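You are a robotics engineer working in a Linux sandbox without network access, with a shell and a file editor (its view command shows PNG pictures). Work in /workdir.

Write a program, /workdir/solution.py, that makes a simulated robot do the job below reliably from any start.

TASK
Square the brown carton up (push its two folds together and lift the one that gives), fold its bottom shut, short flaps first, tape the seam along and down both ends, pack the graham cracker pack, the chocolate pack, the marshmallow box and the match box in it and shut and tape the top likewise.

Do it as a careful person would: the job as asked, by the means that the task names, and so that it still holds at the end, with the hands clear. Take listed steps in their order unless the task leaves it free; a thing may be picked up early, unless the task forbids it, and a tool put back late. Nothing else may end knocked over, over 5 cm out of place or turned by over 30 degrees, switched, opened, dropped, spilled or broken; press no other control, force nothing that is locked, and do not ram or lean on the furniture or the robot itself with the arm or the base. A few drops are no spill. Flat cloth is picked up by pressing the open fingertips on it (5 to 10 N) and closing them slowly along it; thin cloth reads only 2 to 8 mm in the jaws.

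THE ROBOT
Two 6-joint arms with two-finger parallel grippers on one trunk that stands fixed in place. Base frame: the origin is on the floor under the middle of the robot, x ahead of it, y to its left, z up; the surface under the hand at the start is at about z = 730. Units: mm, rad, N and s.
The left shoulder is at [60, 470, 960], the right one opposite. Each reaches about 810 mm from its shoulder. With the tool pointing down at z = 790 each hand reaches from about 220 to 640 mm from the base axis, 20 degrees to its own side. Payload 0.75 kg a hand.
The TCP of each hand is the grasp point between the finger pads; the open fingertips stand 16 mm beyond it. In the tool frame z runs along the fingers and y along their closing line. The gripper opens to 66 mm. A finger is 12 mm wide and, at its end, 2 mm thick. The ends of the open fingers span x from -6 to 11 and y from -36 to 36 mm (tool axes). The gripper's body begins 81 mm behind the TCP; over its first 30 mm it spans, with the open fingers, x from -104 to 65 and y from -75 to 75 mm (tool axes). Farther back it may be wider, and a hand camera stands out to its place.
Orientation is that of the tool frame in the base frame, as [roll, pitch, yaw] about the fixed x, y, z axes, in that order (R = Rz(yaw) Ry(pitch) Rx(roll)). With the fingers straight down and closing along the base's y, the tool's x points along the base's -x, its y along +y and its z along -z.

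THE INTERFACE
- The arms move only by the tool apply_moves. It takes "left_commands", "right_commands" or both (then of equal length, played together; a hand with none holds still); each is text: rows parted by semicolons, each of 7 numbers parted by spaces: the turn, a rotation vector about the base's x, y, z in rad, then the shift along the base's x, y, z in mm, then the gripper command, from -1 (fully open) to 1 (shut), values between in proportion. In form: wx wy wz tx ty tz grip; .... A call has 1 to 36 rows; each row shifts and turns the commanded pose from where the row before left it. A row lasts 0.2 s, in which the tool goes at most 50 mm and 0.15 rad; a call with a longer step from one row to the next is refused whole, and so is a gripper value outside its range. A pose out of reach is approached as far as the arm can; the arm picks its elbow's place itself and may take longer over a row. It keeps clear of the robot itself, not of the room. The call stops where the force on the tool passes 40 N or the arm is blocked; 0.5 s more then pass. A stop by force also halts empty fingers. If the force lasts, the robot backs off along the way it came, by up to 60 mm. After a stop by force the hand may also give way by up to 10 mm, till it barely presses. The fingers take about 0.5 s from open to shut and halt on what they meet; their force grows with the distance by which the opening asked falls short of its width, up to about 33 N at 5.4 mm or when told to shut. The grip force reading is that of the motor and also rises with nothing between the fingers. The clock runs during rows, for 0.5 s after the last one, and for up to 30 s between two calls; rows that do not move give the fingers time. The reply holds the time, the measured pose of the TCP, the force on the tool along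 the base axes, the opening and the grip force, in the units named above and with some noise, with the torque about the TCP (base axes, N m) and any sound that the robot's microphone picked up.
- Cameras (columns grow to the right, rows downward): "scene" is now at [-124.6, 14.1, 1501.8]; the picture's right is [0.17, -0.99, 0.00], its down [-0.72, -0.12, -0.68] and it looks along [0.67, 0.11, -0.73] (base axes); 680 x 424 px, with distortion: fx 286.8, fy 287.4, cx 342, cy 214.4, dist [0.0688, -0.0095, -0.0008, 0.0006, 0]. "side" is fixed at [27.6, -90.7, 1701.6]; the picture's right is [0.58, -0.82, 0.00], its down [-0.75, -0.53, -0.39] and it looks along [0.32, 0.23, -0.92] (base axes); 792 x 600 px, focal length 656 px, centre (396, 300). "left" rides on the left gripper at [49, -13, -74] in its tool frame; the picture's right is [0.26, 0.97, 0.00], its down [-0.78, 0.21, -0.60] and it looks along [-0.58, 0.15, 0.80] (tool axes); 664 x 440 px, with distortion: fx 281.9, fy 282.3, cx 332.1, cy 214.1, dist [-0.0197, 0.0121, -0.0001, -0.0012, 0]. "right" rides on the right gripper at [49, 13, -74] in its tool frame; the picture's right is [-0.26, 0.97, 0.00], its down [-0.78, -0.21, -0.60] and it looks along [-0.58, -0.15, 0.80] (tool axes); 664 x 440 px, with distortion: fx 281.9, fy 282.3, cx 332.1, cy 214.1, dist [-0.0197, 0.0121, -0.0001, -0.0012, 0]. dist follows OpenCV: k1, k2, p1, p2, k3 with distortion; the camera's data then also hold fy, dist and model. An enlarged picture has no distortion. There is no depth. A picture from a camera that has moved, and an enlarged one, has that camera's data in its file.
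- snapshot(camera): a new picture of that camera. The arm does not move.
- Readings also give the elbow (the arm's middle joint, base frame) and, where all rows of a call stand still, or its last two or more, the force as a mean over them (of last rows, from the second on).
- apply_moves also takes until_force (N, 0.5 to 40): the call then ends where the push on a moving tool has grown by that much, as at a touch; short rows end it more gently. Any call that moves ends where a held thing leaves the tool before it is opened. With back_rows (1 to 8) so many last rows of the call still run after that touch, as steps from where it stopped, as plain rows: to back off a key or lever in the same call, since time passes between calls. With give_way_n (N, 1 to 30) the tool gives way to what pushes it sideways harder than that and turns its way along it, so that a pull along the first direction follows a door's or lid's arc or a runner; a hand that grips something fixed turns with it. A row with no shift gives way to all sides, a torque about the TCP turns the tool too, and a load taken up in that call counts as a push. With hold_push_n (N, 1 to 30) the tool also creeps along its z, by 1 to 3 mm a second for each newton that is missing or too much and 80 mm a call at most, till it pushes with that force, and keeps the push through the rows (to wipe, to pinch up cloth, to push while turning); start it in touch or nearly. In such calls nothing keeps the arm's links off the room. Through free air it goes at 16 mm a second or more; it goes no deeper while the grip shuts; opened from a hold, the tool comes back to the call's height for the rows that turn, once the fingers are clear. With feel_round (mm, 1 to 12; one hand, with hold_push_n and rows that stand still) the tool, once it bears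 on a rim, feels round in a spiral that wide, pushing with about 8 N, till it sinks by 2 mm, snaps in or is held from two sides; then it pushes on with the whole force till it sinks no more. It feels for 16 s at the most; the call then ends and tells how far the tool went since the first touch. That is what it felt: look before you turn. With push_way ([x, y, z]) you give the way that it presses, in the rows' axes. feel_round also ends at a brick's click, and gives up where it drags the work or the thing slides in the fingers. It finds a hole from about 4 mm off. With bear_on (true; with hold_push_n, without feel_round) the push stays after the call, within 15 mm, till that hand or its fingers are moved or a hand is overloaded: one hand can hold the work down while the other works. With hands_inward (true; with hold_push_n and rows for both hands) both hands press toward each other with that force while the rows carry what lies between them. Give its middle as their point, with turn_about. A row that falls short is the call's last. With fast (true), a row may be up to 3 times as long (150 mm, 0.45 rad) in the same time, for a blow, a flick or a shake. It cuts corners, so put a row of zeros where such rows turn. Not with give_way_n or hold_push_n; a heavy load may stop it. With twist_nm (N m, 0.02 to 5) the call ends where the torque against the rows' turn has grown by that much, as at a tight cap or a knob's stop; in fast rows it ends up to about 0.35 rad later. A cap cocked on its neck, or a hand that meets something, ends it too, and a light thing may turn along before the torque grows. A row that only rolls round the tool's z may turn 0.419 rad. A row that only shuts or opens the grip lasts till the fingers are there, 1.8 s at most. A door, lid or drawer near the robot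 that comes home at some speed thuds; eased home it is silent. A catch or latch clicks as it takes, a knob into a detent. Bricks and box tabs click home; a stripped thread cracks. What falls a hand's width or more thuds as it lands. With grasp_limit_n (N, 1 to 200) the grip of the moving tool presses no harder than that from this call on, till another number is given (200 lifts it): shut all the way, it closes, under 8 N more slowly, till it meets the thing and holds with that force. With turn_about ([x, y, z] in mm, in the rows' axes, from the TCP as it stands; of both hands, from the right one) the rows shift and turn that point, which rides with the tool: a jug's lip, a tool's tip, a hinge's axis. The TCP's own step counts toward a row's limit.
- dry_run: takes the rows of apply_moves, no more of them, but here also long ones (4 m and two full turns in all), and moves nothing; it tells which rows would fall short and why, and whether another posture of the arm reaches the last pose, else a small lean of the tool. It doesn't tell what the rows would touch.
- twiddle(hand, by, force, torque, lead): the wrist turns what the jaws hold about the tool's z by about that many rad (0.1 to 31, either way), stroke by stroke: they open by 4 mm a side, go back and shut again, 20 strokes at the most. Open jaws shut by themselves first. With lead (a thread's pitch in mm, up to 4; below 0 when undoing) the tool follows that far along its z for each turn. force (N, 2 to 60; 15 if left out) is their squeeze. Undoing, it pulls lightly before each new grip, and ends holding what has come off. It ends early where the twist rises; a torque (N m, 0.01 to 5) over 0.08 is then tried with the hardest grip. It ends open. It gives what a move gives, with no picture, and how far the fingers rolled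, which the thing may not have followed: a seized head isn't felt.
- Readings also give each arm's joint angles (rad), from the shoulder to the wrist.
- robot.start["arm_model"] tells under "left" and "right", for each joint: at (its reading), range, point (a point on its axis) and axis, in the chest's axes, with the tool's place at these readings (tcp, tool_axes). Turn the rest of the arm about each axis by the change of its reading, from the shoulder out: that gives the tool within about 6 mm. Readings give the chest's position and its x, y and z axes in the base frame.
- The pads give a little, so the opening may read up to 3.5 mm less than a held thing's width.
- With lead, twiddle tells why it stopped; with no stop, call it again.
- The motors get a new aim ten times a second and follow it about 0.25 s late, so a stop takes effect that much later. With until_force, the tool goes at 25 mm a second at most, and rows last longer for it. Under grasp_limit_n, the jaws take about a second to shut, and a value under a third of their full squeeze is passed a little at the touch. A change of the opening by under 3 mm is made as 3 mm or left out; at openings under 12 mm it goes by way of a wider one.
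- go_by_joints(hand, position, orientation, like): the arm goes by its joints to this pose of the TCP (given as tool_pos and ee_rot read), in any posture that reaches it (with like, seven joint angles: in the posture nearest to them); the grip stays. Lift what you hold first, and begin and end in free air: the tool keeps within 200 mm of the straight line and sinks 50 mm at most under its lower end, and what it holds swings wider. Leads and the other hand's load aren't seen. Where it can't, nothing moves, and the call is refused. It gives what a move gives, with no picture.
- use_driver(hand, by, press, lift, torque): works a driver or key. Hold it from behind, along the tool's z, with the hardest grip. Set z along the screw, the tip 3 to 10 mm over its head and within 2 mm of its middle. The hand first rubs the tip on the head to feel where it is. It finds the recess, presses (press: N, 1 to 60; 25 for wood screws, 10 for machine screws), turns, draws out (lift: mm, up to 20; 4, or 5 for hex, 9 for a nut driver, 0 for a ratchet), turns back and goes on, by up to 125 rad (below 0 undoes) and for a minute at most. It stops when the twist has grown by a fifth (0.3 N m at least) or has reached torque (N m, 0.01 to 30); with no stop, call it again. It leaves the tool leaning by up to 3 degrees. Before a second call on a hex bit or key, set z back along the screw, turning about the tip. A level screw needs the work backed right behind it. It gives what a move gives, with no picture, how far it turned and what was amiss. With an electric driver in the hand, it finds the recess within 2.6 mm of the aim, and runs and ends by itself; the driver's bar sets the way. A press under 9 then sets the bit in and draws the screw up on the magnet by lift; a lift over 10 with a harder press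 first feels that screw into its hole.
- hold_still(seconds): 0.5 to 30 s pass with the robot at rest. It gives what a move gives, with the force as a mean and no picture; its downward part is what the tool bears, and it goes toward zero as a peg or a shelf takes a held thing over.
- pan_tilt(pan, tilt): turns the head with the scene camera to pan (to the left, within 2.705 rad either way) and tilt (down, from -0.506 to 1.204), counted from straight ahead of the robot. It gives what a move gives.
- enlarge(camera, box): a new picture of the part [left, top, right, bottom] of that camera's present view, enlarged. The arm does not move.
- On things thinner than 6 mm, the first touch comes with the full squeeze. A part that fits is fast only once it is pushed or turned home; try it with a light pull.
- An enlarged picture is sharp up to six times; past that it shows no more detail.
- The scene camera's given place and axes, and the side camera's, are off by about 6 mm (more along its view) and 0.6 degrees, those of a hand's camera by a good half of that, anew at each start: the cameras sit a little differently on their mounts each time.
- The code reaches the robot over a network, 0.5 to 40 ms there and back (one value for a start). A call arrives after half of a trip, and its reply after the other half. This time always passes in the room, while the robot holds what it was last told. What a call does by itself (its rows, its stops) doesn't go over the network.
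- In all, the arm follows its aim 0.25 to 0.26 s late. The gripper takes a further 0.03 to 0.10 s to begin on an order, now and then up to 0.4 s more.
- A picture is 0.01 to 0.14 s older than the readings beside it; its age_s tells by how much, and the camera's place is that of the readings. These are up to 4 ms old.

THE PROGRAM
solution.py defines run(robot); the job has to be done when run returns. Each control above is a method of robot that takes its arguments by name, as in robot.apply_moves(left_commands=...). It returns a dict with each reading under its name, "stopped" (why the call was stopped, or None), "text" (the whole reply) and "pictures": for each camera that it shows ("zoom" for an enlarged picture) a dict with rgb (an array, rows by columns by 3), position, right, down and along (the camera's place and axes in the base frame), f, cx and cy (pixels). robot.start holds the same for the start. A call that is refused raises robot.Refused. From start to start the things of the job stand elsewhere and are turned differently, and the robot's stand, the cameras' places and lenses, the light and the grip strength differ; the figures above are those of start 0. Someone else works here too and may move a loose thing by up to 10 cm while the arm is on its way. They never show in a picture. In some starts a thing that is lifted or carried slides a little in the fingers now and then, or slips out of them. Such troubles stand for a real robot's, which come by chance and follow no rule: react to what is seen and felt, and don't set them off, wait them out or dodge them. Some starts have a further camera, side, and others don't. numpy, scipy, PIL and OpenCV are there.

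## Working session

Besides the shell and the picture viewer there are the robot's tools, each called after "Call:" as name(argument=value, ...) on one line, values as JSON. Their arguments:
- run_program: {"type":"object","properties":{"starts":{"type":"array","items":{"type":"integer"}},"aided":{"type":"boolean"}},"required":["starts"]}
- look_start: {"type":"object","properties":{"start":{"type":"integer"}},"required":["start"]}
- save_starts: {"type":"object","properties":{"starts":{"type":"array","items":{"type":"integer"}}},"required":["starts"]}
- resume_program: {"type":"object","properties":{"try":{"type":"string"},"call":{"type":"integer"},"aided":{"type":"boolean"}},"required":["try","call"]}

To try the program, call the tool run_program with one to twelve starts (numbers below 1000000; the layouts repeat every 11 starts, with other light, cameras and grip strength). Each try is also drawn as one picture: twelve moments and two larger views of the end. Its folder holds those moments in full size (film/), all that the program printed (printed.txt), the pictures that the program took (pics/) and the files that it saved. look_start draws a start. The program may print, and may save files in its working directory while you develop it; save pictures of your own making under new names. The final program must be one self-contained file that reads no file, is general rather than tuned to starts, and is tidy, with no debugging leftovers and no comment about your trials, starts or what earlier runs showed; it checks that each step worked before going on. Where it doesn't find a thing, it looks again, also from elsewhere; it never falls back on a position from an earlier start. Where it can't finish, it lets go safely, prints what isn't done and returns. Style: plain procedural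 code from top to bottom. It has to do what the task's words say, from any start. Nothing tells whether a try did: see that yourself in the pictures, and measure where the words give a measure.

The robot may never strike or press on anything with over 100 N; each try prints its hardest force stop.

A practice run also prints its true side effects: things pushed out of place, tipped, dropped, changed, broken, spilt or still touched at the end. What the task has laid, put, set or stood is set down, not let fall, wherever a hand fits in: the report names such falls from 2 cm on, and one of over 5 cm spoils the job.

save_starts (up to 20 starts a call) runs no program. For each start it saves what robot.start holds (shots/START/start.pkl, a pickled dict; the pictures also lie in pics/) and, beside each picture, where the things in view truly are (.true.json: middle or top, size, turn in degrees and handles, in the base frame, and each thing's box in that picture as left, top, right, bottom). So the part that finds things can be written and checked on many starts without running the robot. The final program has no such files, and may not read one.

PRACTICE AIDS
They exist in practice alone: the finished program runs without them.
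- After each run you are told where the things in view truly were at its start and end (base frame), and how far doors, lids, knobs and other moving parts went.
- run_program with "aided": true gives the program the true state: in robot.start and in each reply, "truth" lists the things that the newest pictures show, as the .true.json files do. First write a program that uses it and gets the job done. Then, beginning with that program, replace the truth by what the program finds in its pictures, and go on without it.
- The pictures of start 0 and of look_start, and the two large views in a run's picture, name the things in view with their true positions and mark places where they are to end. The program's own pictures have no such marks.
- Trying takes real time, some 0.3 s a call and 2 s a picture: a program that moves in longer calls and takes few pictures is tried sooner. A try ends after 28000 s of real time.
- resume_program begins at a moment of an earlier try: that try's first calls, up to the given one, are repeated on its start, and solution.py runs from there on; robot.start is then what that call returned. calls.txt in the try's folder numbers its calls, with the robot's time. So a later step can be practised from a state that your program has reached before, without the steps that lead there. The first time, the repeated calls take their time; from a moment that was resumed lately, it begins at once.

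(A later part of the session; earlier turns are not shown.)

```bash
cd /workdir; cat src/5things.py src/6square.py
```

```text
# ---------------------------------------------------------------- the gun and the packs on the table

PACKS = {'chocolate pack': ('purple', vec(125, 50, 26)), 'match box': ('yellow', vec(85, 48, 26)),
         'graham cracker pack': ('green', vec(125, 55, 40)), 'marshmallow box': ('pink', vec(105, 56, 42))}
HUB, ROLLER = vec(34.5, 7.5, 29), vec(141.5, -50.5, 29)
RING = [vec(np.cos(a), np.sin(a), 0) for a in np.linspace(0, 2 * np.pi, 20, endpoint=False)]
HANDLE = [[x, -18 + y * b, 29 + z * c] for x in (-152, -27) for b, c in ((11, 11), (5, 17)) for y in (-1, 1) for z in (-1, 1)]
# A model lists the colour, the colours it may border on and the convex parts of each of a thing's pieces.
GUN = [('roll', ('table', 'paper'), [[HUB + 54.5 * r + z * Z for r in RING for z in (-24, 24)]]),
       ('red', ('roll',), [[HUB + 37 * r + z * Z for r in RING for z in (23, 24)]]),
       ('red', ('table', 'card'), [HANDLE])]
GUN_DOCK, PACKING_STATION = vec(470, -455, 55), vec(375, -5, 0)
# A grip is the fingertips' place and the tool's orientation in the thing's own frame.
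SHOVE_GRIP = vec(-60, -18, 13), DOWN
WORK_GRIP = vec(-60, -18, 15), turn(Y, -45) @ DOWN @ turn(Z, 180)


def locate(model, view, guess):
    """The pose of a thing that lies near a guess; None if it is not there."""
    rims = [(view, k, *rim(view, colour, beyond)) for k, (colour, beyond, _) in enumerate(model)]
    pose, doubt, count = fit_outlines(rims, lambda pose: [placed(parts, pose) for *_, parts in model], guess, (20, 20, 10))
    parts = placed(model[-1][2], pose)
    there = share(view, parts, model[-1][0]) > 0.15 and share(view, parts, 'dull table') < 0.18 and doubt.max() < 3
    note('   locate', view['camera'], model[-1][0], pose, doubt, count, np.round(100 * vec(share(view, parts, model[-1][0]), share(view, parts, 'dull table'))))
    return pose if there and count > 50 else None


def find_gun():
    for view in looks(vec(480, -420, TABLE), 700):
        patches = blobs(view, 'red', 45, fill=3)[:4]
        hubs = [middle for middle, long, short, _ in patches if 55 < short and long < 100]
        handles = [middle for middle, long, short, _ in patches if long > 70]
        for hub, handle in ((a, b) for a in hubs for b in handles if 80 < np.linalg.norm(a - b) < 170):
            yaw = np.degrees(np.arctan2(*(hub - handle)[::-1])) - 11
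            pose = locate(GUN, view, np.r_[hub - (turn(Z, yaw) @ HUB)[:2], yaw])
            if pose is not None:
                return pose
    raise Trouble('the tape gun is not in sight')


def pack_model(name):
    colour, size = PACKS[name]
    return [(colour, ('dull table', 'shade'), [block(size)])]


def find_pack(name):
    """A pack's pose on the table, and the view that shows it."""
    colour, size = PACKS[name]
    for view in looks(vec(440, 200, TABLE), 850):
        for middle, _, _, yaw in blobs(view, colour, size[2] / 2)[:2]:
            for more in (0, 30, -30, 90):
                pose = locate(pack_model(name), view, np.r_[middle, yaw + more])
                if pose is not None:
                    return pose, view
    raise Trouble('the %s is not in sight' % name)


def gripping(pose, grip, height=0.):
    return placed(grip[0], pose) + height * Z, turn(Z, pose[2]) @ grip[1]


def take(hand, model, pose, grip, width, squeeze, like=None):
    """Look closely at a thing, from ever nearer, and shut the fingers on it. Returns its pose."""
    jaws(**{hand: 66})
    for height in (110, 65, 65, 65):
        travel(hand, gripping(pose, grip, height), like)
        settle(hand)
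        before, pose = pose, locate(model, hand_view(hand), pose)
        need(pose is not None, 'a thing is not where it was')
        if height < 100 and np.abs(pose - before).max() < 4:
            break
    go(hand, gripping(pose, grip, 36), step=15)
    settle(hand, within=0.7)
    for height in (24, 12, 0):
        need(go(hand, gripping(pose, grip, height), step=6) and lag(hand)[2] > -5, 'the fingers came down on something')
    settle(hand)
    jaws(**{hand: 0}, grasp_limit_n=squeeze)
    rep('   took', hand)
    need(abs(gap(hand) - width) < 5, 'the fingers missed their grip')
    return pose


def let_go(hand, opening=66):
    jaws(**{hand: opening}, grasp_limit_n=FULL_SQUEEZE)
    shift(hand, 80 * Z, step=15)


def shove_gun(goal):
    """Slide the gun over the table to a pose, and note where it came from."""
    for _ in range(3):
        pose = find_gun()
        if 'gun home' in state and np.all(np.abs(pose - goal) < (20, 20, 8)):
            return
        pose = take('right', GUN, pose, SHOVE_GRIP, 22, FULL_SQUEEZE)
        note('   gun', pose, tr('tape gun'))
        state.setdefault('gun home', pose)
        go('right', [gripping(pose + (goal - pose) * part, SHOVE_GRIP, 1) for part in np.linspace(0, 1, 7)[1:]], step=12)
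        settle('right', within=2)
        let_go('right')
        park('right')
    raise Trouble('the tape gun does not stay where it is put')


def pack_grips(pose, size, leans=(0,), rolls=(0,)):
    """Grips across a pack's width that the left hand can reach, the most upright first."""
    tilts = sorted(((lean, roll) for lean in leans for roll in rolls), key=lambda tilt: abs(tilt[0]) + 3 * abs(tilt[1]))
    attitudes = [turn(Y, lean) @ turn(X, roll) @ DOWN @ turn(Z, flip) for lean, roll in tilts for flip in (0, 180)]
    grips = [(vec(8 * R[0, 0], 0, min(size[2] - 14, 23)), R) for R in attitudes]
    margins = [shift * 14 * unit(np.r_[pose[:2] - SHOULDER['left'][:2], 0]) for shift in (0, 1)]
    return [grip for grip in grips if all(posture('left', (p + margin, R)) is not None for margin in margins
                                          for p, R in (gripping(pose, grip), gripping(pose, grip, 110)))]


def packing_grips(pose, size, margin=0):
    """Upright grips on a pack that keep the hand off the carton, as it stands open for packing."""
    bulk = placed(0 * Z, PACKING_STATION), X, vec(LENGTH / 2 + 5, WIDTH / 2 + 58, HEIGHT + FLAP) + margin
    return [grip for grip in pack_grips(pose, size)
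            if not touches(bulk, gripping(pose, grip)[0] + (HAND_POINTS - TIP * Z) @ gripping(pose, grip)[1].T)]


def carry(name, pose, grip, way, step):
    """Take a pack that was picked up at a pose along a way; if it meets something, put it back."""
    def held():
        return abs(gap('left') - PACKS[name][1][1]) < 6

    try:
        need(go('left', way, step) and held(), 'the %s did not get to its place' % name)
    except Trouble:
        p, R = aim('left')
        if held():
            go('left', [(vec(p[0], p[1], TABLE + 200), R), gripping(pose, grip, 175), gripping(pose, grip, 2)], step=12)
        raise


def fetch(name):
    """Move a pack that lies in the carton's way, or too far off for an upright grip, to a free place."""
    size = PACKS[name][1]
    for _ in range(3):
        pose, view = find_pack(name)
        note('  ', name, pose, tr(name))
        if packing_grips(pose, size):
            return pose
        spots = [vec(x, y, pose[2] + (yaw - pose[2] + 90) % 180 - 90) for x in range(280, 620, 20) for y in range(170, 470, 20) for yaw in (0, 90)]
        spots = [spot for spot in spots if packing_grips(spot, size, 10)
                 and share(view, placed([block(size * vec(1, 1, 0) + vec(24, 36, 1))], spot), 'table') > 0.95]
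        ways = ((grip, spot) for grip in pack_grips(pose, size, range(-30, 31, 10), (0, -6, 6, -11, 11))
                for spot in sorted(spots, key=lambda spot: np.linalg.norm(spot - pose))
                if plan({'left': [gripping(pose, grip, 70), gripping(spot, grip, 70), gripping(spot, grip)]}, 30,
                        {'left': posture('left', gripping(pose, grip))}))
        grip, spot = next(ways, (None, None))
        need(grip, 'there is no way to move the ' + name)
        pose = take('left', pack_model(name), pose, grip, size[1], PACK_SQUEEZE)
        note('   to', spot, 'grip', grip[1][:, 2])
        carry(name, pose, grip, [gripping(pose, grip, 70), gripping(spot, grip, 70), gripping(spot, grip, 12)], 15)
        go('left', gripping(spot, grip, 1), step=5)
        let_go('left')
        park('left')
    raise Trouble('the %s does not stay where it is put' % name)


def make_room():
    insist(shove_gun, GUN_DOCK)
    for name in PACKS:
        insist(fetch, name)


# ---------------------------------------------------------------- squaring the carton up

BENCH = vec(385, 55, -90)


def edgewise(toward, lean):
    """Tool orientation that leans on the fingers' edge, the tips ahead and the camera on top."""
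    return frame(leaning(toward, lean), np.cross(toward, Z))


def find_tube(guess):
    """The lying tube's pose and the angle of its short walls, which are near a guess."""
    view = scene_view(placed(vec(140, 0, 60), guess), 750)
    rims = [(view, 0, *rim(view, 'card', ('table', 'paper')))]
    fits = [fit_outlines(rims, lambda numbers: [placed(lying(numbers[3]), numbers)], guess + vec(0, 0, 0, more), (20, 20, 5, 15))
            for more in (0, -25, 15)]
    numbers, doubt, count = max(fits, key=lambda fit: fit[2])
    note('   tube', numbers, doubt, count, len(rims[0][2]), 'true', true_tube())
    need(count > 45 and doubt.max() < 4, 'the carton is not where it was')
    return numbers


def drag():
    """Slide the flat carton under two fingertips to where both hands can work on it."""
    for _ in range(7):
        flat = find_flat()[0]
        note('   flat', flat, true_tube())
        if np.all(np.abs(flat - BENCH) < (16, 16, 4.5)):
            return flat
        for lean in (10, 14, 18, 22):
            tips = [{hand: (placed(vec(along, 0, 10), flat + (BENCH - flat) * part), edgewise(-SIDE[hand] * Y, lean))
                     for hand, along in zip(HANDS, (35, 325))} for part in np.linspace(0, 1, 6)]
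            if all(posture(hand, (p - 12 * SIDE[hand] * Y, R)) is not None for pair in tips for hand, (p, R) in pair.items()):
                break
        jaws(0, 0)
        for hand in HANDS:
            travel(hand, raised(tips[0][hand], 70))
        move(**{hand: raised(tips[0][hand], 8) for hand in HANDS}, step=15)
        need(creep({hand: -Z for hand in HANDS}, 30, give=6), 'the fingers do not find the carton')
        rep('   on it')
        depth = {hand: (aim(hand)[0] - tips[0][hand][0])[2] - 4 for hand in HANDS}
        move(**{hand: [raised(pair[hand], depth[hand]) for pair in tips] for hand in HANDS}, step=10)
        move(**{hand: (aim(hand)[0] + np.clip(lag(hand), -8, 8) * vec(1, 1, 0), aim(hand)[1]) for hand in HANDS}, step=4)
        rep('   dragged')
        move(**{hand: raised(tips[-1][hand], 70) for hand in HANDS}, step=10)
        park(*HANDS)
    raise Trouble('the flat carton does not follow the fingers')


def squeeze_open(flat, height):
    """Push the folds together, the right one at a height, and lift that one. Returns the path of its hand if it gave."""
    across = turn(Z, flat[2]) @ X
    stop, fold = placed(-21 * X, flat), placed((LENGTH + WIDTH + 16) * X, flat)
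    hook = frame(leaning(-across, 25), -across)
    outer = -33 * hook[:, 1]
    ready = {'left': (stop + 10 * Z, edgewise(across, 18)), 'right': (fold - outer + 10 * Z, hook)}
    jaws(0, 66)
    for hand in HANDS:
        travel(hand, raised(ready[hand], 90))
    move(**ready, step=20)
    settle(*HANDS)
    need(creep({hand: -Z for hand in HANDS}, 26), 'the fingers do not find the table')
    rep('   table')
    table = tip('right')[2]
    go('right', ((fold - outer) * vec(1, 1, 0) + (table + height) * Z, hook), step=5)
    settle('right', within=0.5)
    need(creep({'right': -across}, 62, step=2.5), 'the fingers do not find the folds')
    rep('   folds')
    stop, hinge, span = aim('left')[0], tip('right') - WIDTH * across - 5.6 * Z, np.linalg.norm(tip('right') + outer - tip('left'))
    note('   height', tip('right')[2] - table, 'span', span)

    def lifted(angle, push):
        return hinge + (WIDTH - push) * (np.cos(np.radians(angle)) * across + np.sin(np.radians(angle)) * Z), hook

    def backing(push, lean=18):
        return stop + push * across + (lean - 18) * 0.2 * Z, edgewise(across, lean)

    gave = move(left=[backing(8), backing(14), backing(14), backing(11)],
                right=[lifted(3, 11), lifted(7, 18), lifted(14, 18), lifted(24, 14)], step=3)
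    rep('   24'); note('   span', np.linalg.norm(tip('right') + outer - tip('left')) - span)
    if gave and np.linalg.norm(tip('right') + outer - tip('left')) < span - 4:
        return lifted, backing
    move(left=backing(-6), right=lifted(1, -8), step=8)
    return None


def square():
    """Open the flat carton, and bend it past square for long enough that it rests square."""
    for height in (10, 8.5, 11.5, 7, 10):
        flat = drag()
        paths = squeeze_open(flat, height)
        if paths:
            break
        move(**{hand: raised(aim(hand), 90) for hand in HANDS})
        park(*HANDS)
    need(paths, 'the folds do not give')
    lifted, backing = paths
    move(left=[backing(6, 26), backing(5, 35)], right=[lifted(32, 12), lifted(45, 11)], step=8)
    go('right', [lifted(angle, push) for angle, push in ((55, 11), (65, 12), (75, 14), (84, 16), (90, 17))], step=8)
    rep('   90')
    go('left', [raised(backing(-6, 35), 8), raised(backing(-30, 30), 70), raised(backing(-170, 18), 220)], step=15)
    go('right', [lifted(angle, push) for angle, push in ((98, 17), (106, 15), (114, 12), (122, 9), (130, 7), (137, 6))], step=8)
    rep('   135')
    state['robot'].hold_still(seconds=10)
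    shift('right', 130 * Z, step=25)
    park(*HANDS)
    *pose, angle = find_tube(np.r_[flat, 90])
    need(angle > 70, 'the carton does not stay square')
    state['box'] = np.r_[placed((LENGTH + WIDTH * np.cos(np.radians(angle))) / 2 * X, pose)[:2], pose[2]]


def is_standing():
    """Get clear, and see whether the tube stands on its flaps or lies on its side."""
    park(*HANDS)
    upended, (x, y, yaw) = see_carton([np.array(lying(90)) - LENGTH / 2 * X, standing(UPENDED, 0, 0)], 90)
    state['box'] = vec(x, y, yaw % 180 - 180)
    state.pop('bulk', None)
    if upended:
        stands(box=vec(x, y, (yaw + 120) % 180 - 120), rim=UPENDED, short=0, long=0)
    return upended


def stand_up():
    """Pinch the upper bottom flap, and set the tube down on its top flaps."""
    if is_standing():
        return
    middle, pinch = placed((WIDTH / 2 + 3) * Z, state['box']), vec(0, -95, WIDTH / 2 + 2)
    facing, final = state['box'][2], FLAP_STATION[2] - 180
    goal = placed(0 * Z, FLAP_STATION)
    aside = goal - 45 * Y

    def hanging(place, yaw, pitch, clearance):
        attitude = turn(Z, yaw) @ turn(X, -pitch)
        centre = np.array(place)
        centre[2] = TABLE + 132 * np.sin(np.radians(pitch)) + 82 * np.cos(np.radians(pitch)) + clearance
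        return centre + attitude @ pinch, attitude @ frame(Y, -Z)

    inward, R = turn(Z, facing) @ Y, hanging(middle, facing, 25, 0)[1]
    on_flap = middle + turn(Z, facing) @ pinch
    jaws(right=56)
    travel('right', (on_flap - 65 * inward + 100 * Z, R))
    go('right', [(on_flap - 65 * inward + 8 * Z, R), (on_flap, R)], step=15)
    settle('right')
    state['right']['gap'] = 0
    go('right', (on_flap + 45 * inward - 45 * R[:, 2], R), step=6)
    jaws(right=0)
    need(gap('right') > 0.5, 'the fingers missed the flap')
    go('right', hanging(middle, facing, 25, 30), step=12)
    parts = np.linspace(0, 1, 7)[1:]
    tipping = [hanging(middle + (aside - middle) * part ** 0.5, facing + (-135 - facing) * part ** 2, 25 + 65 * part, 32) for part in parts]
    turning = [hanging(aside + (goal - aside) * part ** 2, -135 + (final + 135) * part, 90, 32 - 8 * part) for part in parts]
    need(go('right', tipping + turning, step=20), 'the carton slipped')
    go('right', hanging(goal, final, 90, 0), step=6)
    rep('   stood', 'right')
    jaws(right=40)
    shift('right', 75 * Z)
    stands(box=FLAP_STATION, rim=UPENDED, short=0, long=0)
    need(is_standing(), 'the carton does not stand')
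```

```bash
cd /workdir; cat src/7flaps.py src/8atape.py
```

```text
# ---------------------------------------------------------------- folding the flaps

# Height of the upper long flaps' creases above the table; the short flaps' lie a little lower.
UPENDED, UPRIGHT, STEP = 182., 103., 4.
# Poses of the standing carton: its middle, and the yaw of its seam.
FLAP_STATION = vec(372, -45, -45)
TAPE_STATION = {UPENDED: vec(365, -120, -12), UPRIGHT: vec(400, -115, -12)}


def standing(rim_height, short, long):
    """The standing carton, with its upper flaps bent inward by these angles."""
    parts = [block(vec(LENGTH + 2 * BOARD, WIDTH + 2 * BOARD, rim_height - 6))]
    for yaw, angle in ((0, short), (180, short), (-90, long), (90, long)):
        reach, half, crease = (WIDTH / 2, LENGTH / 2 - 2, rim_height - 2) if yaw % 180 else (LENGTH / 2, WIDTH / 2 - 3, rim_height - 6)
        end = (-reach + FLAP * np.sin(np.radians(angle)), crease + FLAP * np.cos(np.radians(angle)))
        parts.append(np.array(slab((-reach, crease), end, half)) @ turn(Z, yaw).T)
    return parts


def stands(**news):
    """Note the standing carton's pose (box), its rim's height, or how far its short or long flaps are bent inward."""
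    state.update(news)
    flare = FLAP * np.sin(np.radians(max(0, -state['long'])))
    size = vec(LENGTH / 2 + 5, WIDTH / 2 + 5 + flare, state['rim'] + 5 + FLAP * (state['long'] < 80))
    state['bulk'] = placed(0 * Z, state['box']), box_axes()[0], size


def fit_carton(view, shapes, yaws=(0,)):
    """Which of these shapes the carton has in a view, and its pose; None if none of them fits."""
    rims = [(view, 0, *rim(view, 'card', ('table', 'paper'), most=500))]
    fits = [(*fit_outlines(rims, lambda pose: [placed(parts, pose)], state['box'] + yaw * Z, (20, 20, 8), (gate, 25, 10, 5, 3)), k)
            for k, parts in enumerate(shapes) for yaw in yaws for gate in (30, 110)]
    pose, doubt, count, shape = max(fits, key=lambda fit: fit[2])
    empty = share(view, placed(shapes[shape], pose), 'table')
    note('   box', view['camera'], pose, doubt, [fit[2] for fit in fits], len(rims[0][2]), round(100 * empty), 'true', true_box())
    return (shape, pose) if count > 60 and empty < 0.1 and doubt.max() < 3 else None


def see_carton(shapes, height):
    """Look for the carton, first as it last stood, then turned any way."""
    for view in looks(placed(height * Z, state['box']), 680):
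        found = fit_carton(view, shapes)
        if not found or np.abs(found[1] - state['box']).max() > 15:
            found = fit_carton(view, shapes, range(-60, 91, 30))
        if found:
            return found
    raise Trouble('the carton is not in sight')


def box_parts():
    return standing(state['rim'], state['short'], state['long'])


def find_box():
    """Look where the carton stands now."""
    stands(box=see_carton([box_parts()], state['rim'] - 20)[1])


def expect_box():
    """With the hands at the ready, see that nobody has moved the carton meanwhile."""
    found = fit_carton(scene_view(on_box(0, 0, -20), 680), [box_parts()])
    need(not found or np.abs(found[1] - state['box']).max() < 15, 'the carton has been moved')


def on_box(x, y, z):
    """A point given along the seam, to its left and above the rim."""
    return placed(vec(x, y, state['rim'] + z), state['box'])


def box_axes():
    return turn(Z, state['box'][2]) @ X, turn(Z, state['box'][2]) @ Y


def pushing(toward, lean):
    """Tool orientation that leans on the fingers' edge, the tips ahead and the camera below."""
    return edgewise(unit(toward), lean) @ turn(Z, 180)


def on_flap(crease, inward, angle, radius, off, R):
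    """The pose of shut fingers that touch the outer face of a flap, bent inward by an angle."""
    along = np.sin(np.radians(angle)) * inward + np.cos(np.radians(angle)) * Z
    outer = np.sin(np.radians(angle)) * Z - np.cos(np.radians(angle)) * inward
    return crease + radius * along + (2 + off + 5.5 * abs(R[:, 0] @ outer) + 2 * abs(R[:, 1] @ outer)) * outer, R


def fold_short():
    """Bend both short flaps far into the carton, for long enough that they rest level."""
    seam, _ = box_axes()

    def at(angle, radius=55, lean=48, off=0):
        return {hand: on_flap(on_box(-113 * SIDE[hand], 0, -STEP), SIDE[hand] * seam, angle, radius, off, pushing(SIDE[hand] * seam, lean))
                for hand in HANDS}

    jaws(0, 0)
    for hand in HANDS:
        travel(hand, at(0, off=30)[hand])
    expect_box()
    move(**at(0, off=20), step=15)
    settle(*HANDS)
    move(**together([at(angle) for angle in (0, 15, 30, 45)] + [at(60, 45, 32)]
                    + [at(angle, 42, 32 if angle < 140 else 25) for angle in range(75, 166, 15)]), step=8)
    rep('   bent')
    state['robot'].hold_still(seconds=12)
    move(**together([at(angle, 42, 32) for angle in range(140, 50, -20)]), step=10)
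    move(**{hand: raised(aim(hand), 90) for hand in HANDS})
    stands(short=87)
    park(*HANDS)


def bring_box(goal):
    """Take the carton by its right long flap to a pose, unless it stands there."""
    for _ in range(4):
        find_box()
        start, lift = state['box'], 25 if state['rim'] == UPENDED else 2
        if np.all(np.abs(start - goal) < (9, 9, 5)):
            return
        bent = turn(X, -state['long'])
        R = bent @ turn(Y, -0.55 * state['long']) @ DOWN

        def at(part, radius=48, height=0):
            pose = start + (goal - start) * part
            return placed(vec(0, -WIDTH / 2 - BOARD / 2, state['rim'] + height) + radius * bent @ Z, pose), turn(Z, pose[2]) @ R

        jaws(right=56)
        travel('right', at(0, 115))
        go('right', at(0), step=15)
        settle('right')
        jaws(right=0)
        rep('   pinched', 'right')
        need(gap('right') > 0.5, 'the fingers missed the flap')
        go('right', [at(part, height=lift) for part in np.linspace(0, 1, 4)], step=12)
        go('right', at(1), step=6)
        settle('right', within=2)
        jaws(right=40)
        go('right', at(1, 125), step=15)
        stands(box=goal)
        park('right')
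    raise Trouble('the carton does not stay where it is put')


def holding_down(along, height, aside=0, lean=42, skew=40):
    """The pose of the open left hand across the seam, at a height above the shut flaps."""
    return on_box(along, aside, 6.5 + height), pushing(turn(Z, -skew) @ box_axes()[0], lean)


def fold_long():
    """Fold both long flaps, and leave the left hand holding them down."""
    seam, side = box_axes()
    attitude = {'left': pushing(0.3 * seam - side, 48), 'right': pushing(side - 0.2 * seam, 48)}

    def at(angle, off=-6, radius=62):
        return {hand: on_flap(on_box(15, 81.5 * SIDE[hand], 0), -SIDE[hand] * side, angle, radius, off, attitude[hand]) for hand in HANDS}

    first = state['long'] - 20
    jaws(0, 0)
    for hand in HANDS:
        travel(hand, raised(at(first, 5, 105)[hand], 40))
    expect_box()
    move(**together([at(first, 5, 105), at(first, 5)]), step=15)
    settle(*HANDS)
    move(**together([at(angle) for angle in np.linspace(first, 30, 8)[1:]]), step=8)
    rep('   30')
    need(all(np.linalg.norm(lag(hand)) < 16 for hand in HANDS), 'the long flaps jam')
    move(**together([at(angle) for angle in (45, 60, 75, 90)]), step=8)
    rep('   90')
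    state['robot'].hold_still(seconds=10)
    stands(long=52)
    go('left', [at(angle, 0)['left'] for angle in (80, 60, 40)], step=15)
    state['left']['gap'] = 66
    go('left', holding_down(-45, 75, 25))
    go('left', [holding_down(-45, height, aside) for height, aside in ((45, 14), (22, 6), (0, 0), (-20, 0))], step=8)
    p, R = aim('right')
    go('right', [(p + 25 * Z, R), (p + 70 * Z - 70 * side, R)], step=15)
    stands(long=90, tacked=False)
    park('right')
    rep('   held', 'left'); dlook(on_box(0, 0, 0), 500, 'held')


def fold_flaps():
    station = TAPE_STATION[state['rim']]
    if state['long'] <= 0:
        bring_box(FLAP_STATION)
        fold_short()
        bring_box(np.r_[np.clip(state['edge'] + 100, station[0], 400), station[1:]])
    else:
        find_box()
    fold_long()


# ---------------------------------------------------------------- taping

END = LENGTH / 2 + BOARD
WRIST_UNDER = vec(0, 0, 0, -1.8, -0.8, -2.5)


def gun_attitude(yaw, pitch, roll=90):
    return turn(Z, yaw) @ turn(Y, pitch) @ turn(X, roll)


def wielding(roller, attitude):
    """The right hand's pose that puts the gun's roller at a place."""
    place, R = state['held']
    return roller + attitude @ (place - ROLLER), attitude @ R


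def rolling(along, height, pitch, aside=0):
    """The right hand's pose with the roller at a place along the seam, and at a height above the shut flaps."""
    return wielding(on_box(along, aside, 2 + height), gun_attitude(state['box'][2], pitch))


def beside():
    return rolling(END + 25, UPENDED - state['rim'], 80, -170)


def on_nose(pose):
    """Poses that roll the gun up from lying at a pose till it stands on its roller, and lift it."""
    poses = []
    for part in np.linspace(0, 1, 11):
        attitude = gun_attitude(pose[2] - (pose[2] + 5) * part, 55 * part, 90 * part)
        height = ROLLER[2] * abs(attitude[2, 2]) + 12 * np.hypot(*attitude[2, :2])
        poses.append(wielding(placed(np.r_[ROLLER[:2], height], pose), attitude))
    return poses + [wielding(vec(520, -350, 800), gun_attitude(-8, 60))]


def take_gun():
    try:
        return take('right', GUN, find_gun(), WORK_GRIP, 22, FULL_SQUEEZE, WRIST_UNDER)
    except Trouble:
        if not parked('right'):
            let_go('right')
            park('right')
        raise


def lift_gun(pose):
    note('   gun', pose, tr('tape gun'))
    need(go('right', on_nose(pose), step=15) and swing('right', beside()), 'the tape gun slipped')
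    go('right', rolling(END + 15, max(40, UPENDED - state['rim']), 80, -80), step=20)


def lay_gun():
    p, R = aim('right')
    roller = p + R @ state['held'][1].T @ (ROLLER - state['held'][0])
    poses = on_nose(GUN_DOCK)[::-1]
    if gap('right') > 15:
        if roller[1] > -320:
            go('right', [raised((p, R), max(0, on_box(0, 0, 25)[2] - roller[2])), beside()])
        swing('right', poses[0], vec(0, 0, 0, -2, -0.8, 0.8))
        go('right', poses[1:], step=15)
    let_go('right')
    park('right')


def sight_gun():
    """Hold the gun over the far end, and see how far it has swung in the fingers and where the carton stands."""
    go('right', rolling(END + 5, 40, 80), step=12)
    settle('right', within=2)
    p, R = tip_pose('right')
    view = scene_view(p - 110 * Z, 400)
    band = np.array([[[x, -40, z] for x in range(30, 130, 5)] for z in (-3, 0, 9, 13, 45, 49, 58, 61)], float)

    def match(grip):
        hue, saturation, _ = sample(view, 'hsv', p + (band - grip[0]) @ grip[1] @ R.T).T
        rows = (saturation * (np.abs(hue - 30) < 15)).mean(axis=0)
        return rows[2:6].mean() - rows[[0, 1, 6, 7]].mean()

    grips = [(WORK_GRIP[0], turn(Y, swung) @ WORK_GRIP[1]) for swung in np.arange(-12, 12.1, 0.25)]
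    scores = np.convolve([match(grip) for grip in grips], np.ones(7) / 7, 'same')
    note('   swung', np.argmax(scores) / 4 - 12, 'score', round(100 * scores.max()))
    need(scores.max() > 0.15 and gap('right') > 15, 'the tape gun is not in the hand as it should be')
    state['held'] = grips[np.argmax(scores)]
    find_box()
    gunlog('sighted', False)


def hold_box(along):
    """Press the carton down with the left hand, behind or before its middle."""
    lean, skew = (42, 40) if along < 0 else (55, 80)
    travel('left', holding_down(along, 70, 0, lean, skew))
    go('left', holding_down(along, 5, 0, lean, skew))
    go('left', holding_down(along, -22, 0, lean, skew), step=6)
    rep('   holding', 'left')


def release_box():
    if not parked('left'):
        shift('left', 70 * Z)
        park('left')


def press_roller(poses, twist):
    """Go through poses till the tape is heard to take or the gun bears a twist; returns the number of the last one."""
    def torque():
        return np.array(state['reading']['right_ft_torque']) @ box_axes()[1]

    free, rips = torque(), state['rips']
    for k, pose in enumerate(poses):
        need(go('right', pose, step=4), 'the tape gun ran into something')
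        if state['rips'] > rips or abs(torque() - free) > twist:
            break
    gunlog('press %d' % k, False)
    return k


def tape_far_end(more):
    go('right', [rolling(END + 24, 25, 85), rolling(END + 22, -52, 85)], step=8)
    settle('right', within=2)
    depth = 4 * press_roller([rolling(END - 4 * k, -52, 85) for k in range(11)], 0.8) + 4 + more
    go('right', [rolling(END - depth, height, 85) for height in (-52, -4)], step=4)
    gunlog('up')
    go('right', [rolling(END + 20, -8, 85), rolling(END + 20, 25, 85)], step=8)


def tape_top(more):
    def at(along, height):
        return rolling(along, height, 72.5 + along / 15)

    rips = state['rips']
    go('right', at(END - 22, 26), step=8)
    settle('right', within=1.5)
    need(creep({'right': -Z}, 36, give=6, step=3), 'the roller does not find the carton')
    height = 26 + (aim('right')[0] - at(END - 22, 26)[0])[2] - 3 - more
    gunlog('down %.0f' % height, False)
    go('right', [at(END - 13, height), at(END - 75, height)], step=4)
    gunlog('top')
    state['tacked'] |= state['rips'] > rips
    need(state['tacked'], 'the tape does not take on the flaps')
    release_box()
    find_box()
    go('right', at(-END - 3, height + 2), step=4)
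    gunlog('top')
    go('right', at(-END - 3, 25), step=8)


def tape_near_end(more):
    pitch, onward = (22, 6) if state['rim'] == UPENDED else (26, 3)

    def at(depth, height):
        return rolling(-END - 12 + depth, height + 0.9 * depth, pitch)

    go('right', [rolling(-END - 30, 25, 45), rolling(-END - 30, 0, pitch)], step=8)
    hold_box(30)
    go('right', rolling(-END - 22, -10, pitch), step=4)
    settle('right', within=2)
    depth = 3 * press_roller([at(3 * k, -10) for k in range(10)], 0.7) + onward + more
    go('right', [at(depth, -10), at(depth, -50)], step=4)
    gunlog('down')
    go('right', [rolling(-END - 30, -45, pitch + 3), rolling(-END - 30, 0, 35)], step=6)
    go('right', [rolling(-END - 30, 60, 45), rolling(-END - 30, 60, 60, -120)], step=12)


def bare(view, places):
    """Whether there is a stretch without tape among places on the seam, given along it and above the shut flaps."""
    points = np.array([[[on_box(along, middle + aside, 2 + height) for aside in range(-9, 10, 2)] for along, height in places]
                       for middle in (-45, 0, 45)])
    right, seam, left = np.log(10 + np.median(sample(view, 'rgb', points), axis=2))
    contrast = np.min([np.linalg.norm(seam - card, axis=1) for card in (left, right, (left + right) / 2)], axis=0)
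    note('   tape', np.round(100 * contrast).astype(int))
    return bool(np.any(np.convolve(contrast < 0.05, np.ones(3), 'valid') == 3))


def untaped():
    """Which of the far end, the top and the near end still lack tape."""
    find_box()
    view = scene_view(on_box(-20, 0, 0), 450)
    top = bare(view, [(along, 0) for along in np.arange(-END + 5, END - 4, 4)])
    near = bare(view, [(-END, -depth) for depth in range(6, 48, 4)])
    view = view_from('right', [on_box(END + 100, aside, 110) for aside in (-80, -110, -140)], on_box(END, 0, -30))
    need(view, 'the far end cannot be seen')
    return bare(view, [(END, -depth) for depth in range(6, 48, 4)]), top, near


def lay_strip(more):
    """Run the gun up the far end, along the seam and down the near end, pressing by `more` mm further than usual."""
    pose = take_gun()
    state['held'] = WORK_GRIP
    try:
        lift_gun(pose)
        go('left', holding_down(-45, -22), step=6)
        sight_gun()
        tape_far_end(more)
        sight_gun()
        tape_top(more)
        tape_near_end(more)
        release_box()
    finally:
        lay_gun()


def tape_seam():
    for more in (0, 2, 4, 6, 3, 6):
        try:
            if state['tacked']:
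                release_box()
                find_box()
                hold_box(-45)
            lay_strip(more)
            need(not any(untaped()), 'a part of the seam is bare')
            return
        except Trouble as trouble:
            note('   TROUBLE', repr(trouble), where(trouble)); dlook(w=900, tag='trouble')
            print('Taping again, as %s.' % trouble)
    raise Trouble('the tape does not take all along the seam')
```

```bash
cd /workdir; cat src/8bturn.py src/8cpack.py src/8drun.py src/9dev.py; cat dev/last.sh dev/off.py dev/sub.py
```

```text
# ---------------------------------------------------------------- turning the carton over

ON_END_STATION, UPRIGHT_STATION = vec(375, -15, 0), vec(375, -35, -5)
FLARE = -56.


def on_end():
    """Get clear, and see whether the carton stands on one end, with its mouth toward the robot."""
    park(*HANDS)
    parts = standing(UPRIGHT, 0, 0)
    tipped, pose = see_carton([parts, [np.asarray(part) @ turn(Y, -90).T + vec(90, 0, END) for part in parts]], 110)
    stands(box=pose)
    if tipped:
        state['bulk'] = *state['bulk'][:2], vec(95, WIDTH / 2 + 5, 2 * END)
    return tipped


def tip_over():
    """Clamp the long walls near one end between the backs of the shut fingers, and lift: the carton swings onto the other end."""
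    if on_end():
        return
    start = np.r_[placed(-75 * X, state['box'])[:2], state['box'][2]]

    def clamping(part, half, clearance=0):
        pose, angle = start + (ON_END_STATION + 30 * X - start) * part, np.pi / 2 * part
        side = turn(Z, pose[2]) @ Y
        back = turn(side, 82 * part - 42) @ Z
        height = (UPENDED - 58) * np.cos(angle) + (END + 75) * np.sin(angle) + clearance
        return {hand: (placed(vec(0, SIDE[hand] * half, height), pose), frame(-back - 0.445 * SIDE[hand] * side, -side)) for hand in HANDS}

    def excess():
        return (lag('right') - lag('left')) @ unit(aim('left')[0] - aim('right')[0]) - 14

    jaws(0, 0)
    for hand in HANDS:
        travel(hand, clamping(0, 130)[hand])
    expect_box()
    move(**clamping(0, 98), step=15)
    settle(*HANDS)
    half = 94
    while excess() < 0:
        half -= 2
        need(half > 66 and move(**clamping(0, half), step=4), 'the hands do not get hold of the carton')
    for part in np.linspace(0, 1, 7)[1:]:
        move(**clamping(part, half, 16), step=12)
        note('   part', part, half, excess())
        need(excess() > -10, 'the carton slipped from the hands')
        half += np.clip(excess(), -6, 6) / 2
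    move(**clamping(1, half, -4), step=4)
    move(**together([clamping(1, 105), clamping(1, 135)]), step=8)
    stands(box=ON_END_STATION)
    state['bulk'] = *state['bulk'][:2], vec(95, WIDTH / 2 + 5, 2 * END)
    need(on_end(), 'the carton did not tip over')


def set_upright():
    """Pinch the right long flap of the carton on end, and lift: the carton swings onto its bottom."""
    if not on_end():
        return
    start = np.r_[placed(-60 * X, state['box'])[:2], state['box'][2]]

    def pinching(part, clearance=0, off=0):
        pose, angle = start + (UPRIGHT_STATION + 25 * X - start) * part, np.pi / 2 * part
        R = turn(Z, pose[2]) @ turn(Y, 90 * part - 68) @ DOWN
        height = (END + 25) * np.cos(angle) + 153 * np.sin(angle) + clearance
        return placed(vec(0, -WIDTH / 2 - BOARD / 2, height), pose) - off * R[:, 2], R

    jaws(right=56)
    travel('right', pinching(0, off=65))
    go('right', pinching(0), step=15)
    settle('right')
    jaws(right=0)
    rep('   pinched', 'right')
    need(gap('right') > 0.5, 'the fingers missed the flap')
    go('right', [pinching(part, 25) for part in np.linspace(0, 1, 5)[1:]], step=12)
    go('right', pinching(1), step=6)
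    rep('   upright', 'right')
    jaws(right=40)
    go('right', pinching(1, off=70), step=15)
    stands(box=UPRIGHT_STATION)
    need(not on_end(), 'the carton did not come upright')


def turn_over():
    insist(tip_over)
    insist(set_upright)
    stands(rim=UPRIGHT, short=0, long=0)


def flare():
    """Bend both long flaps outward for good, to make room for the hand."""
    bring_box(PACKING_STATION)

    def at(angle, radius=55):
        reach, rise = radius * np.sin(np.radians(angle)), radius * np.cos(np.radians(angle))
        return {hand: (on_box(0, SIDE[hand] * (WIDTH / 2 + 33 + reach), rise), turn(Z, state['box'][2]) @ DOWN) for hand in HANDS}

    jaws(66, 66)
    for hand in HANDS:
        travel(hand, raised(at(-25)[hand], 60))
    expect_box()
    move(**at(-25), step=15)
    settle(*HANDS)
    move(**together([at(angle) for angle in (0, 15, 30, 45, 60, 75, 92)]), step=8)
    rep('   flared')
    state['robot'].hold_still(seconds=10)
    move(**together([at(angle) for angle in (75, 60, 45, 30)]), step=10)
    move(**{hand: raised(aim(hand), 70) for hand in HANDS})
    stands(long=FLARE)
    park(*HANDS)


# ---------------------------------------------------------------- packing

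# Each pack's place along the seam and the height of its bed. They lie across the seam: the low ones at the ends,
# where the short flaps dip, and the tall ones stacked between.
STOWAGE = {'chocolate pack': (-70, 7), 'match box': (70, 7), 'graham cracker pack': (0, 4), 'marshmallow box': (0, 44)}


def way_in(name, pose, grip, about_face):
    """The left hand's poses from a pack on the table to its place; at the ends the hand leans away from the wall."""
    along, bed = STOWAGE[name]
    lean = -20 * np.sign(along)
    attitude = turn(Z, state['box'][2]) @ turn(Y, lean) @ turn(Z, about_face)
    R = attitude @ grip[1]
    aside = 5 * np.sign(R[:, 0] @ box_axes()[1])
    rest = bed + 4 + PACKS[name][1][1] / 2 * abs(np.sin(np.radians(lean))) - state['rim']
    return [gripping(pose, grip, 175)] + [
        (on_box(along, y, z) + attitude @ grip[0], R) for y, z in ((190, 72), (50, 66), (aside, 15), (aside, rest))]


def stow(name):
    size = PACKS[name][1]
    pose = fetch(name)
    bring_box(PACKING_STATION)
    options = []
    for grip in packing_grips(pose, size):
        for about_face in (90, -90):
            start = posture('left', gripping(pose, grip))
            planned = plan({'left': way_in(name, pose, grip, about_face)}, 30, {'left': start})
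            if planned:
                options.append((abs(planned['left'][-1][5] - start[5]), grip, about_face))
    need(options, 'there is no way into the carton for the ' + name)
    _, grip, about_face = min(options, key=lambda option: option[0])
    pose = take('left', pack_model(name), pose, grip, size[1], PACK_SQUEEZE)
    note('   pose', pose, tr(name), about_face, grip[1][0, 0])
    carry(name, pose, grip, gripping(pose, grip, 175), 20)
    found = fit_carton(scene_view(on_box(0, 0, -20), 680), [box_parts()])
    if found and np.abs(found[1] - state['box']).max() > 5:
        stands(box=found[1])
    *over, mouth, rest = way_in(name, pose, grip, about_face)
    for way, step in ((over + [mouth], 20), (raised(rest, 15), 12), (rest, 5)):
        carry(name, pose, grip, way, step)
        settle('left')
        hand_view('left') if step == 20 else 0
    rep('   down', 'left')
    jaws(left=66, grasp_limit_n=FULL_SQUEEZE)
    go('left', raised(rest, 30), step=5)
    go('left', raised(rest, 65), step=12); hand_view('left')
    go('left', [mouth, over[-1]], step=20)
    park('left')
    note('   lies', tr(name))


def centre(name):
    """See that the top pack lies midway between the short flaps, which have to pass it."""
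    colour, size = PACKS[name]
    bed = STOWAGE[name][1] * Z
    model = [(colour, ('inside',), [block(size) + bed])]
    for _ in range(4):
        find_box()
        goal, seam = state['box'] + 90 * Z, box_axes()[0]
        seen = next((pose for pose in (locate(model, view, goal) for view in looks(on_box(0, 0, -20), 680)) if pose is not None), None)
        need(seen is not None, 'the %s is not on the stack' % name)
        note('   off', seen - goal, tr(name))
        if np.abs((placed(block(size), seen) - on_box(0, 0, 0)) @ seam).max() < size[1] / 2 + 6:
            return
        grip = max(((place + bed, R) for place, R in pack_grips(seen, size)), key=lambda grip: ease('left', gripping(seen, grip)))
        pose = take('left', model, seen, grip, size[1], PACK_SQUEEZE)
        go('left', [gripping(pose, grip, 5), gripping(pose + goal - seen, grip, 5), gripping(pose + goal - seen, grip, 2)], step=4)
        settle('left')
        let_go('left')
        park('left')
    raise Trouble('the %s does not stay in the middle' % name)


def pack():
    insist(flare)
    for name in STOWAGE:
        insist(stow, name)
    insist(centre, name)


# ---------------------------------------------------------------- the job

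def tidy_up():
    withdraw()
    if 'gun home' in state:
        insist(shove_gun, state['gun home'])


def run(robot):
    job = [('taking stock', survey), ('making room', make_room), ('squaring the carton up', square),
           ('standing it up', stand_up), ('folding the bottom shut', fold_flaps), ('taping the bottom', tape_seam),
           ('turning it over', turn_over), ('packing it', pack), ('folding the top shut', fold_flaps),
           ('taping the top', tape_seam)]
    begin(robot)
    try:
        while job:
            job[0][1]()
            del job[0]
        print('The carton is packed, shut and taped.')
    except (Trouble, robot.Refused) as trouble:
        print('Stopped, as %s. Not done: %s.' % (trouble, ', '.join(name for name, _ in job)))
    try:
        tidy_up()
    except (Trouble, robot.Refused) as trouble:
        print('Not done: putting the tape gun back, as %s.' % trouble)


# ---- dev only
import builtins, pickle, time, base64, traceback, zlib
np.set_printoptions(precision=1, suppress=True, linewidth=220)
TRUTH={}; CALLS=[0]; HEARD=[]
def note(*a):
    with open('log.txt','a') as f: builtins.print(*[round(float(x),1) if isinstance(x,(float,np.floating)) else x for x in a],file=f)
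class Counting:
    def __init__(s,r): s.r=r; s.start=r.start; s.Refused=r.Refused
    def __getattr__(s,n):
        def f(**k):
            CALLS[0]+=1; r=getattr(s.r,n)(**k)
            if r.get('pictures'):
                state['now']={t['name']:t for t in r.get('truth',[])}; TRUTH.update(state['now'])
                rd={k:v for k,v in state['reading'].items() if k not in('pictures','text','truth')}
                with open('views.pkl','ab') as f: pickle.dump((CALLS[0],k.get('camera'),rd,state['now'],dict(joint_offset),dict(mount_error),state.get('held')),f)
            for l in r.get('text','').split('\n'):
                if l.startswith('heard'): HEARD.append(l[7:40])
            return r
        return f
def where(e): return ' < '.join(f'{f.name}:{f.lineno}' for f in traceback.extract_tb(e.__traceback__)[:0:-1])
def rep(tag='',*hands):
    note(tag,*[f"{h[0]} tip{tip(h)} err{tip(h)-aim(h)[0]} F{np.round(force(h))} gap{gap(h):.1f}" for h in hands or HANDS],*HEARD); HEARD.clear()
def qs(*hands): note('  q',*[np.round(joints(h),2).tolist() for h in hands or HANDS])
def brief(tag=''):
    o=[]
    for n,t in state.get('now',{}).items():
        n=n.replace('brown carton','')
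        if n=='': o.append(f"C{[int(v) for v in t['centre']]} yaw{t['yaw']:g} tilt{t['tilt']:g}")
        elif 'now' in t and (abs(t['now'])>2 or 'wall' in n) and 'back wall' not in n and not ('right wall' in n and 'brown carton left wall' in state['now']): o.append(f"{''.join(w[0] for w in n.split())}={t['now']:.0f}")
    note('   T',tag,' '.join(o),*HEARD); HEARD.clear()
def tr(name):
    t=next((t for n,t in TRUTH.items() if name in n and ('centre' in t or 'top' in t)),None); return t and (t.get('centre',t.get('top')),t.get('yaw'),t.get('tilt'))
def true_tube():
    t=TRUTH.get('brown carton'); w=state.get('now',{}).get('brown carton left wall') or state.get('now',{}).get('brown carton right wall')
    return t and np.r_[placed(-115*X,(*t['centre'][:2],t['yaw']))[:2],t['yaw'],w['now'] if w else -1,t['tilt']]
def true_box():
    t=state.get('now',{}).get('brown carton inside') or next(({'top':list(np.round(placed(-81.7*Y*np.sign((turn(Z,c['yaw'])@Y)@(vec(*c['centre'])-placed(0*Z,state['box']))),(*c['centre'][:2],c['yaw'])))),'yaw':c['yaw']} for c in [state.get('now',{}).get('brown carton')] if c and 'box' in state),None); f=[(''.join(w[0] for w in n.split()[2:]),round(x['now'])) for n,x in state.get('now',{}).items() if 'now' in x and (abs(x['now'])>2 and 'flap' in n or n.endswith('left wall') or n.endswith('right wall'))]
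    return t and f"{np.array(t['top'][:2])} {(t['yaw']+90)%180-90:.0f} "+' '.join(f'{a}={b}' for a,b in sorted(f))
def true_gun():
    t=next((t for n,t in state.get('now',{}).items() if n.endswith('tape gun') and 'handles' in t),None)
    if not t: return None
    G0=tip_pose('right')[1]@state['held'][1].T; c=vec(*t['centre']); d=vec(*t['handles'][0])-c
    def res(v):
        G=rotation(v)@G0
        return np.r_[G@vec(-94,-18,0)-d,1.0*(np.degrees(np.arccos(G[2,2]))-t['tilt']),np.hypot(*G[:2,0])*(np.degrees(wrap(np.arctan2(G[1,0],G[0,0])-np.radians(t['yaw'])))),v*2]
    G=rotation(least_squares(res,np.zeros(3)).x)@G0
    return c+G@(ROLLER-29*Z),G
def gunlog(tag,look=True):
    if look: state['robot'].snapshot(camera='scene')
    g=true_gun() if look else None; s,w=box_axes(); p,R=tip_pose('right'); G=R@state['held'][1].T; ro=p+G@(ROLLER-state['held'][0])
    B=on_box(0,0,2)
    f=lambda r,G:'%.0f %.0f %.0f p%.0f'%((r-B)@s,(r-B)@w,(r-B)[2],np.degrees(np.arctan2(-G[2,0],G[:,0]@s)))
    note('   ',tag,'read',f(ro,G),'true',g and f(*g),'tq %.2f'%(state['reading']['right_ft_torque']@w),'gap',gap('right'),*HEARD); HEARD.clear()
def dlook(P=(400,-60,830),w=700,tag=''):
    v=scene_view(vec(*P),w); brief(tag); return v
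def checkpoint(name):
    d={k:v for k,v in state.items() if k not in('robot','reading','scene','now','view')}
    if 'scene' in state: d['scene']=dict(state['scene'],hsv=None,rgb=np.zeros(state['scene']['rgb'].shape[:2],bool))
    pickle.dump((CALLS[0],d,joint_offset,mount_error,TRUTH),open(f'cp_{name}.pkl','wb'))
def run(robot):
    robot=Counting(robot); TRUTH.update({t['name']:t for t in robot.start.get('truth',[])})
    if RESUME:
        CALLS[0],d,jo,me,T=pickle.loads(zlib.decompress(base64.b64decode(RESUME))); state.update(d,robot=robot,reading=robot.start); state.setdefault('rips',0); state.setdefault('edge',230); isinstance(state.get('long'),dict) and state.update(long=(lambda a:90 if a>60 else -56 if a<-30 else 0)(state['long']['left']),short=87*(state['long']['left']>60)); joint_offset.update(jo); mount_error.update(me); TRUTH.update(T)
    else: begin(robot)
    try:
        for name in STEPS:
            t=time.time(); note('==',name,'call',CALLS[0],'t',state['reading']['t']); eval(name if '(' in name else name+'()'); checkpoint(''.join(c for c in name.replace('insist','') if c.isalnum() or c=='_')+'2'*('(*' in name))
        note('== end call',CALLS[0],'t',state['reading']['t'])
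    except Exception as e:
        note('FAILED',repr(e),' < '.join(f'{f.name}:{f.lineno}' for f in traceback.extract_tb(e.__traceback__)[:0:-1]))
        try: dlook(w=900,tag='failed')
        except Exception: pass
    if BYE: robot.pan_tilt(pan=2.6,tilt=-0.4)
def LOOK(): rep('   mv'); dlook((400,-60,850),700)
#!/bin/bash
# usage: last.sh cols scale pattern ; env W N M R A(=first picture number)
cd /workdir; R=${R:-$(ls -d runs/* | sort | tail -1)}; echo $R
cat $R/log.txt 2>/dev/null | cut -c1-${W:-170} | tail -${N:-200}
F=$(ls $R/pics/*.png 2>/dev/null | grep -v /000_ | awk -F/ -v a=${A:-0} '{split($NF,x,"_"); if (x[1]+0>=a) print}' | grep -E "${3:-zoom}" | tail -${M:-24}); [ -n "$F" ] && python3 dev/mont.py pics/m.png ${1:-3} ${2:-0.7} $F; true
# offline access to the pictures of runs
import glob,json,pickle,os,sys,numpy as np
from PIL import Image
os.chdir('/workdir')
exec(''.join(open(f).read() for f in sorted(glob.glob('src/*.py'))))
def note(*a): print(*[round(float(x),1) if isinstance(x,(float,np.floating)) else x for x in a])
def rundir(run): return sorted(glob.glob(f'runs/{run}*'))[0]
def index(run):
    out={}; f=rundir(run)+'/views.pkl'
    if os.path.exists(f):
        with open(f,'rb') as h:
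            try:
                while True: r=pickle.load(h); out[r[0]]=r
            except EOFError: pass
    return out
def cal(run,cp):
    _,d,jo,me,T=pickle.load(open(f'{rundir(run)}/cp_{cp}.pkl','rb')); joint_offset.update(jo); mount_error.update(me); state.update(d); return T
def load(run,call,camera='scene'):
    ix=index(run); fs=sorted((f for f in glob.glob(f'{rundir(run)}/pics/*.png') if '/000_' not in f),key=lambda f:int(os.path.basename(f).split('_')[0]))
    ks=[k for k,r in ix.items() if r[1]]
    f=fs[len(fs)-len(ks)+ks.index(call)] if ix else glob.glob(f'{rundir(run)}/pics/{call:03d}_*.png')[0]; p=json.load(open(f[:-3]+'json')); p['rgb']=np.array(Image.open(f).convert('RGB'))
    r=index(run).get(call)
    if r: camera=r[1]; state['reading']=r[2]; state['now']=r[3]; TRUTH.update(r[3]); joint_offset.update(r[4]); mount_error.update(r[5]); state['held']=r[6]
    return as_view(camera,p)
def draw(view,parts=(),rims=(),text=''):
    im=view['rgb'].copy()
    for part in parts:
        fl=project(view,np.asarray(part)).astype(np.float32); cv2.polylines(im,[np.round((cv2.convexHull(fl)-.5)*8).astype(np.int32)],True,(0,255,255),1,cv2.LINE_AA,3)
    for px in rims:
        for x,y in px: cv2.circle(im,(int(x),int(y)),1,(255,0,255),-1)
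    cv2.putText(im,str(text),(4,14),0,.45,(255,255,0),1); return im
def sheet(ims,cols=3,scale=.8,out='pics/m.png'):
    ims=[cv2.resize(i,None,fx=scale,fy=scale,interpolation=cv2.INTER_AREA) for i in ims]; h=max(i.shape[0] for i in ims); w=max(i.shape[1] for i in ims)
    W=np.zeros((h*((len(ims)+cols-1)//cols),w*cols,3),np.uint8)
    for k,i in enumerate(ims): W[h*(k//cols):h*(k//cols)+i.shape[0],w*(k%cols):w*(k%cols)+i.shape[1]]=i
    Image.fromarray(W).save(out)
def sub(p,*pairs):
    p='/workdir/'+p; s=open(p).read()
    for a,b in pairs:
        assert s.count(a)==1,(p,a,s.count(a))
        s=s.replace(a,b)
    open(p,'w').write(s)
```

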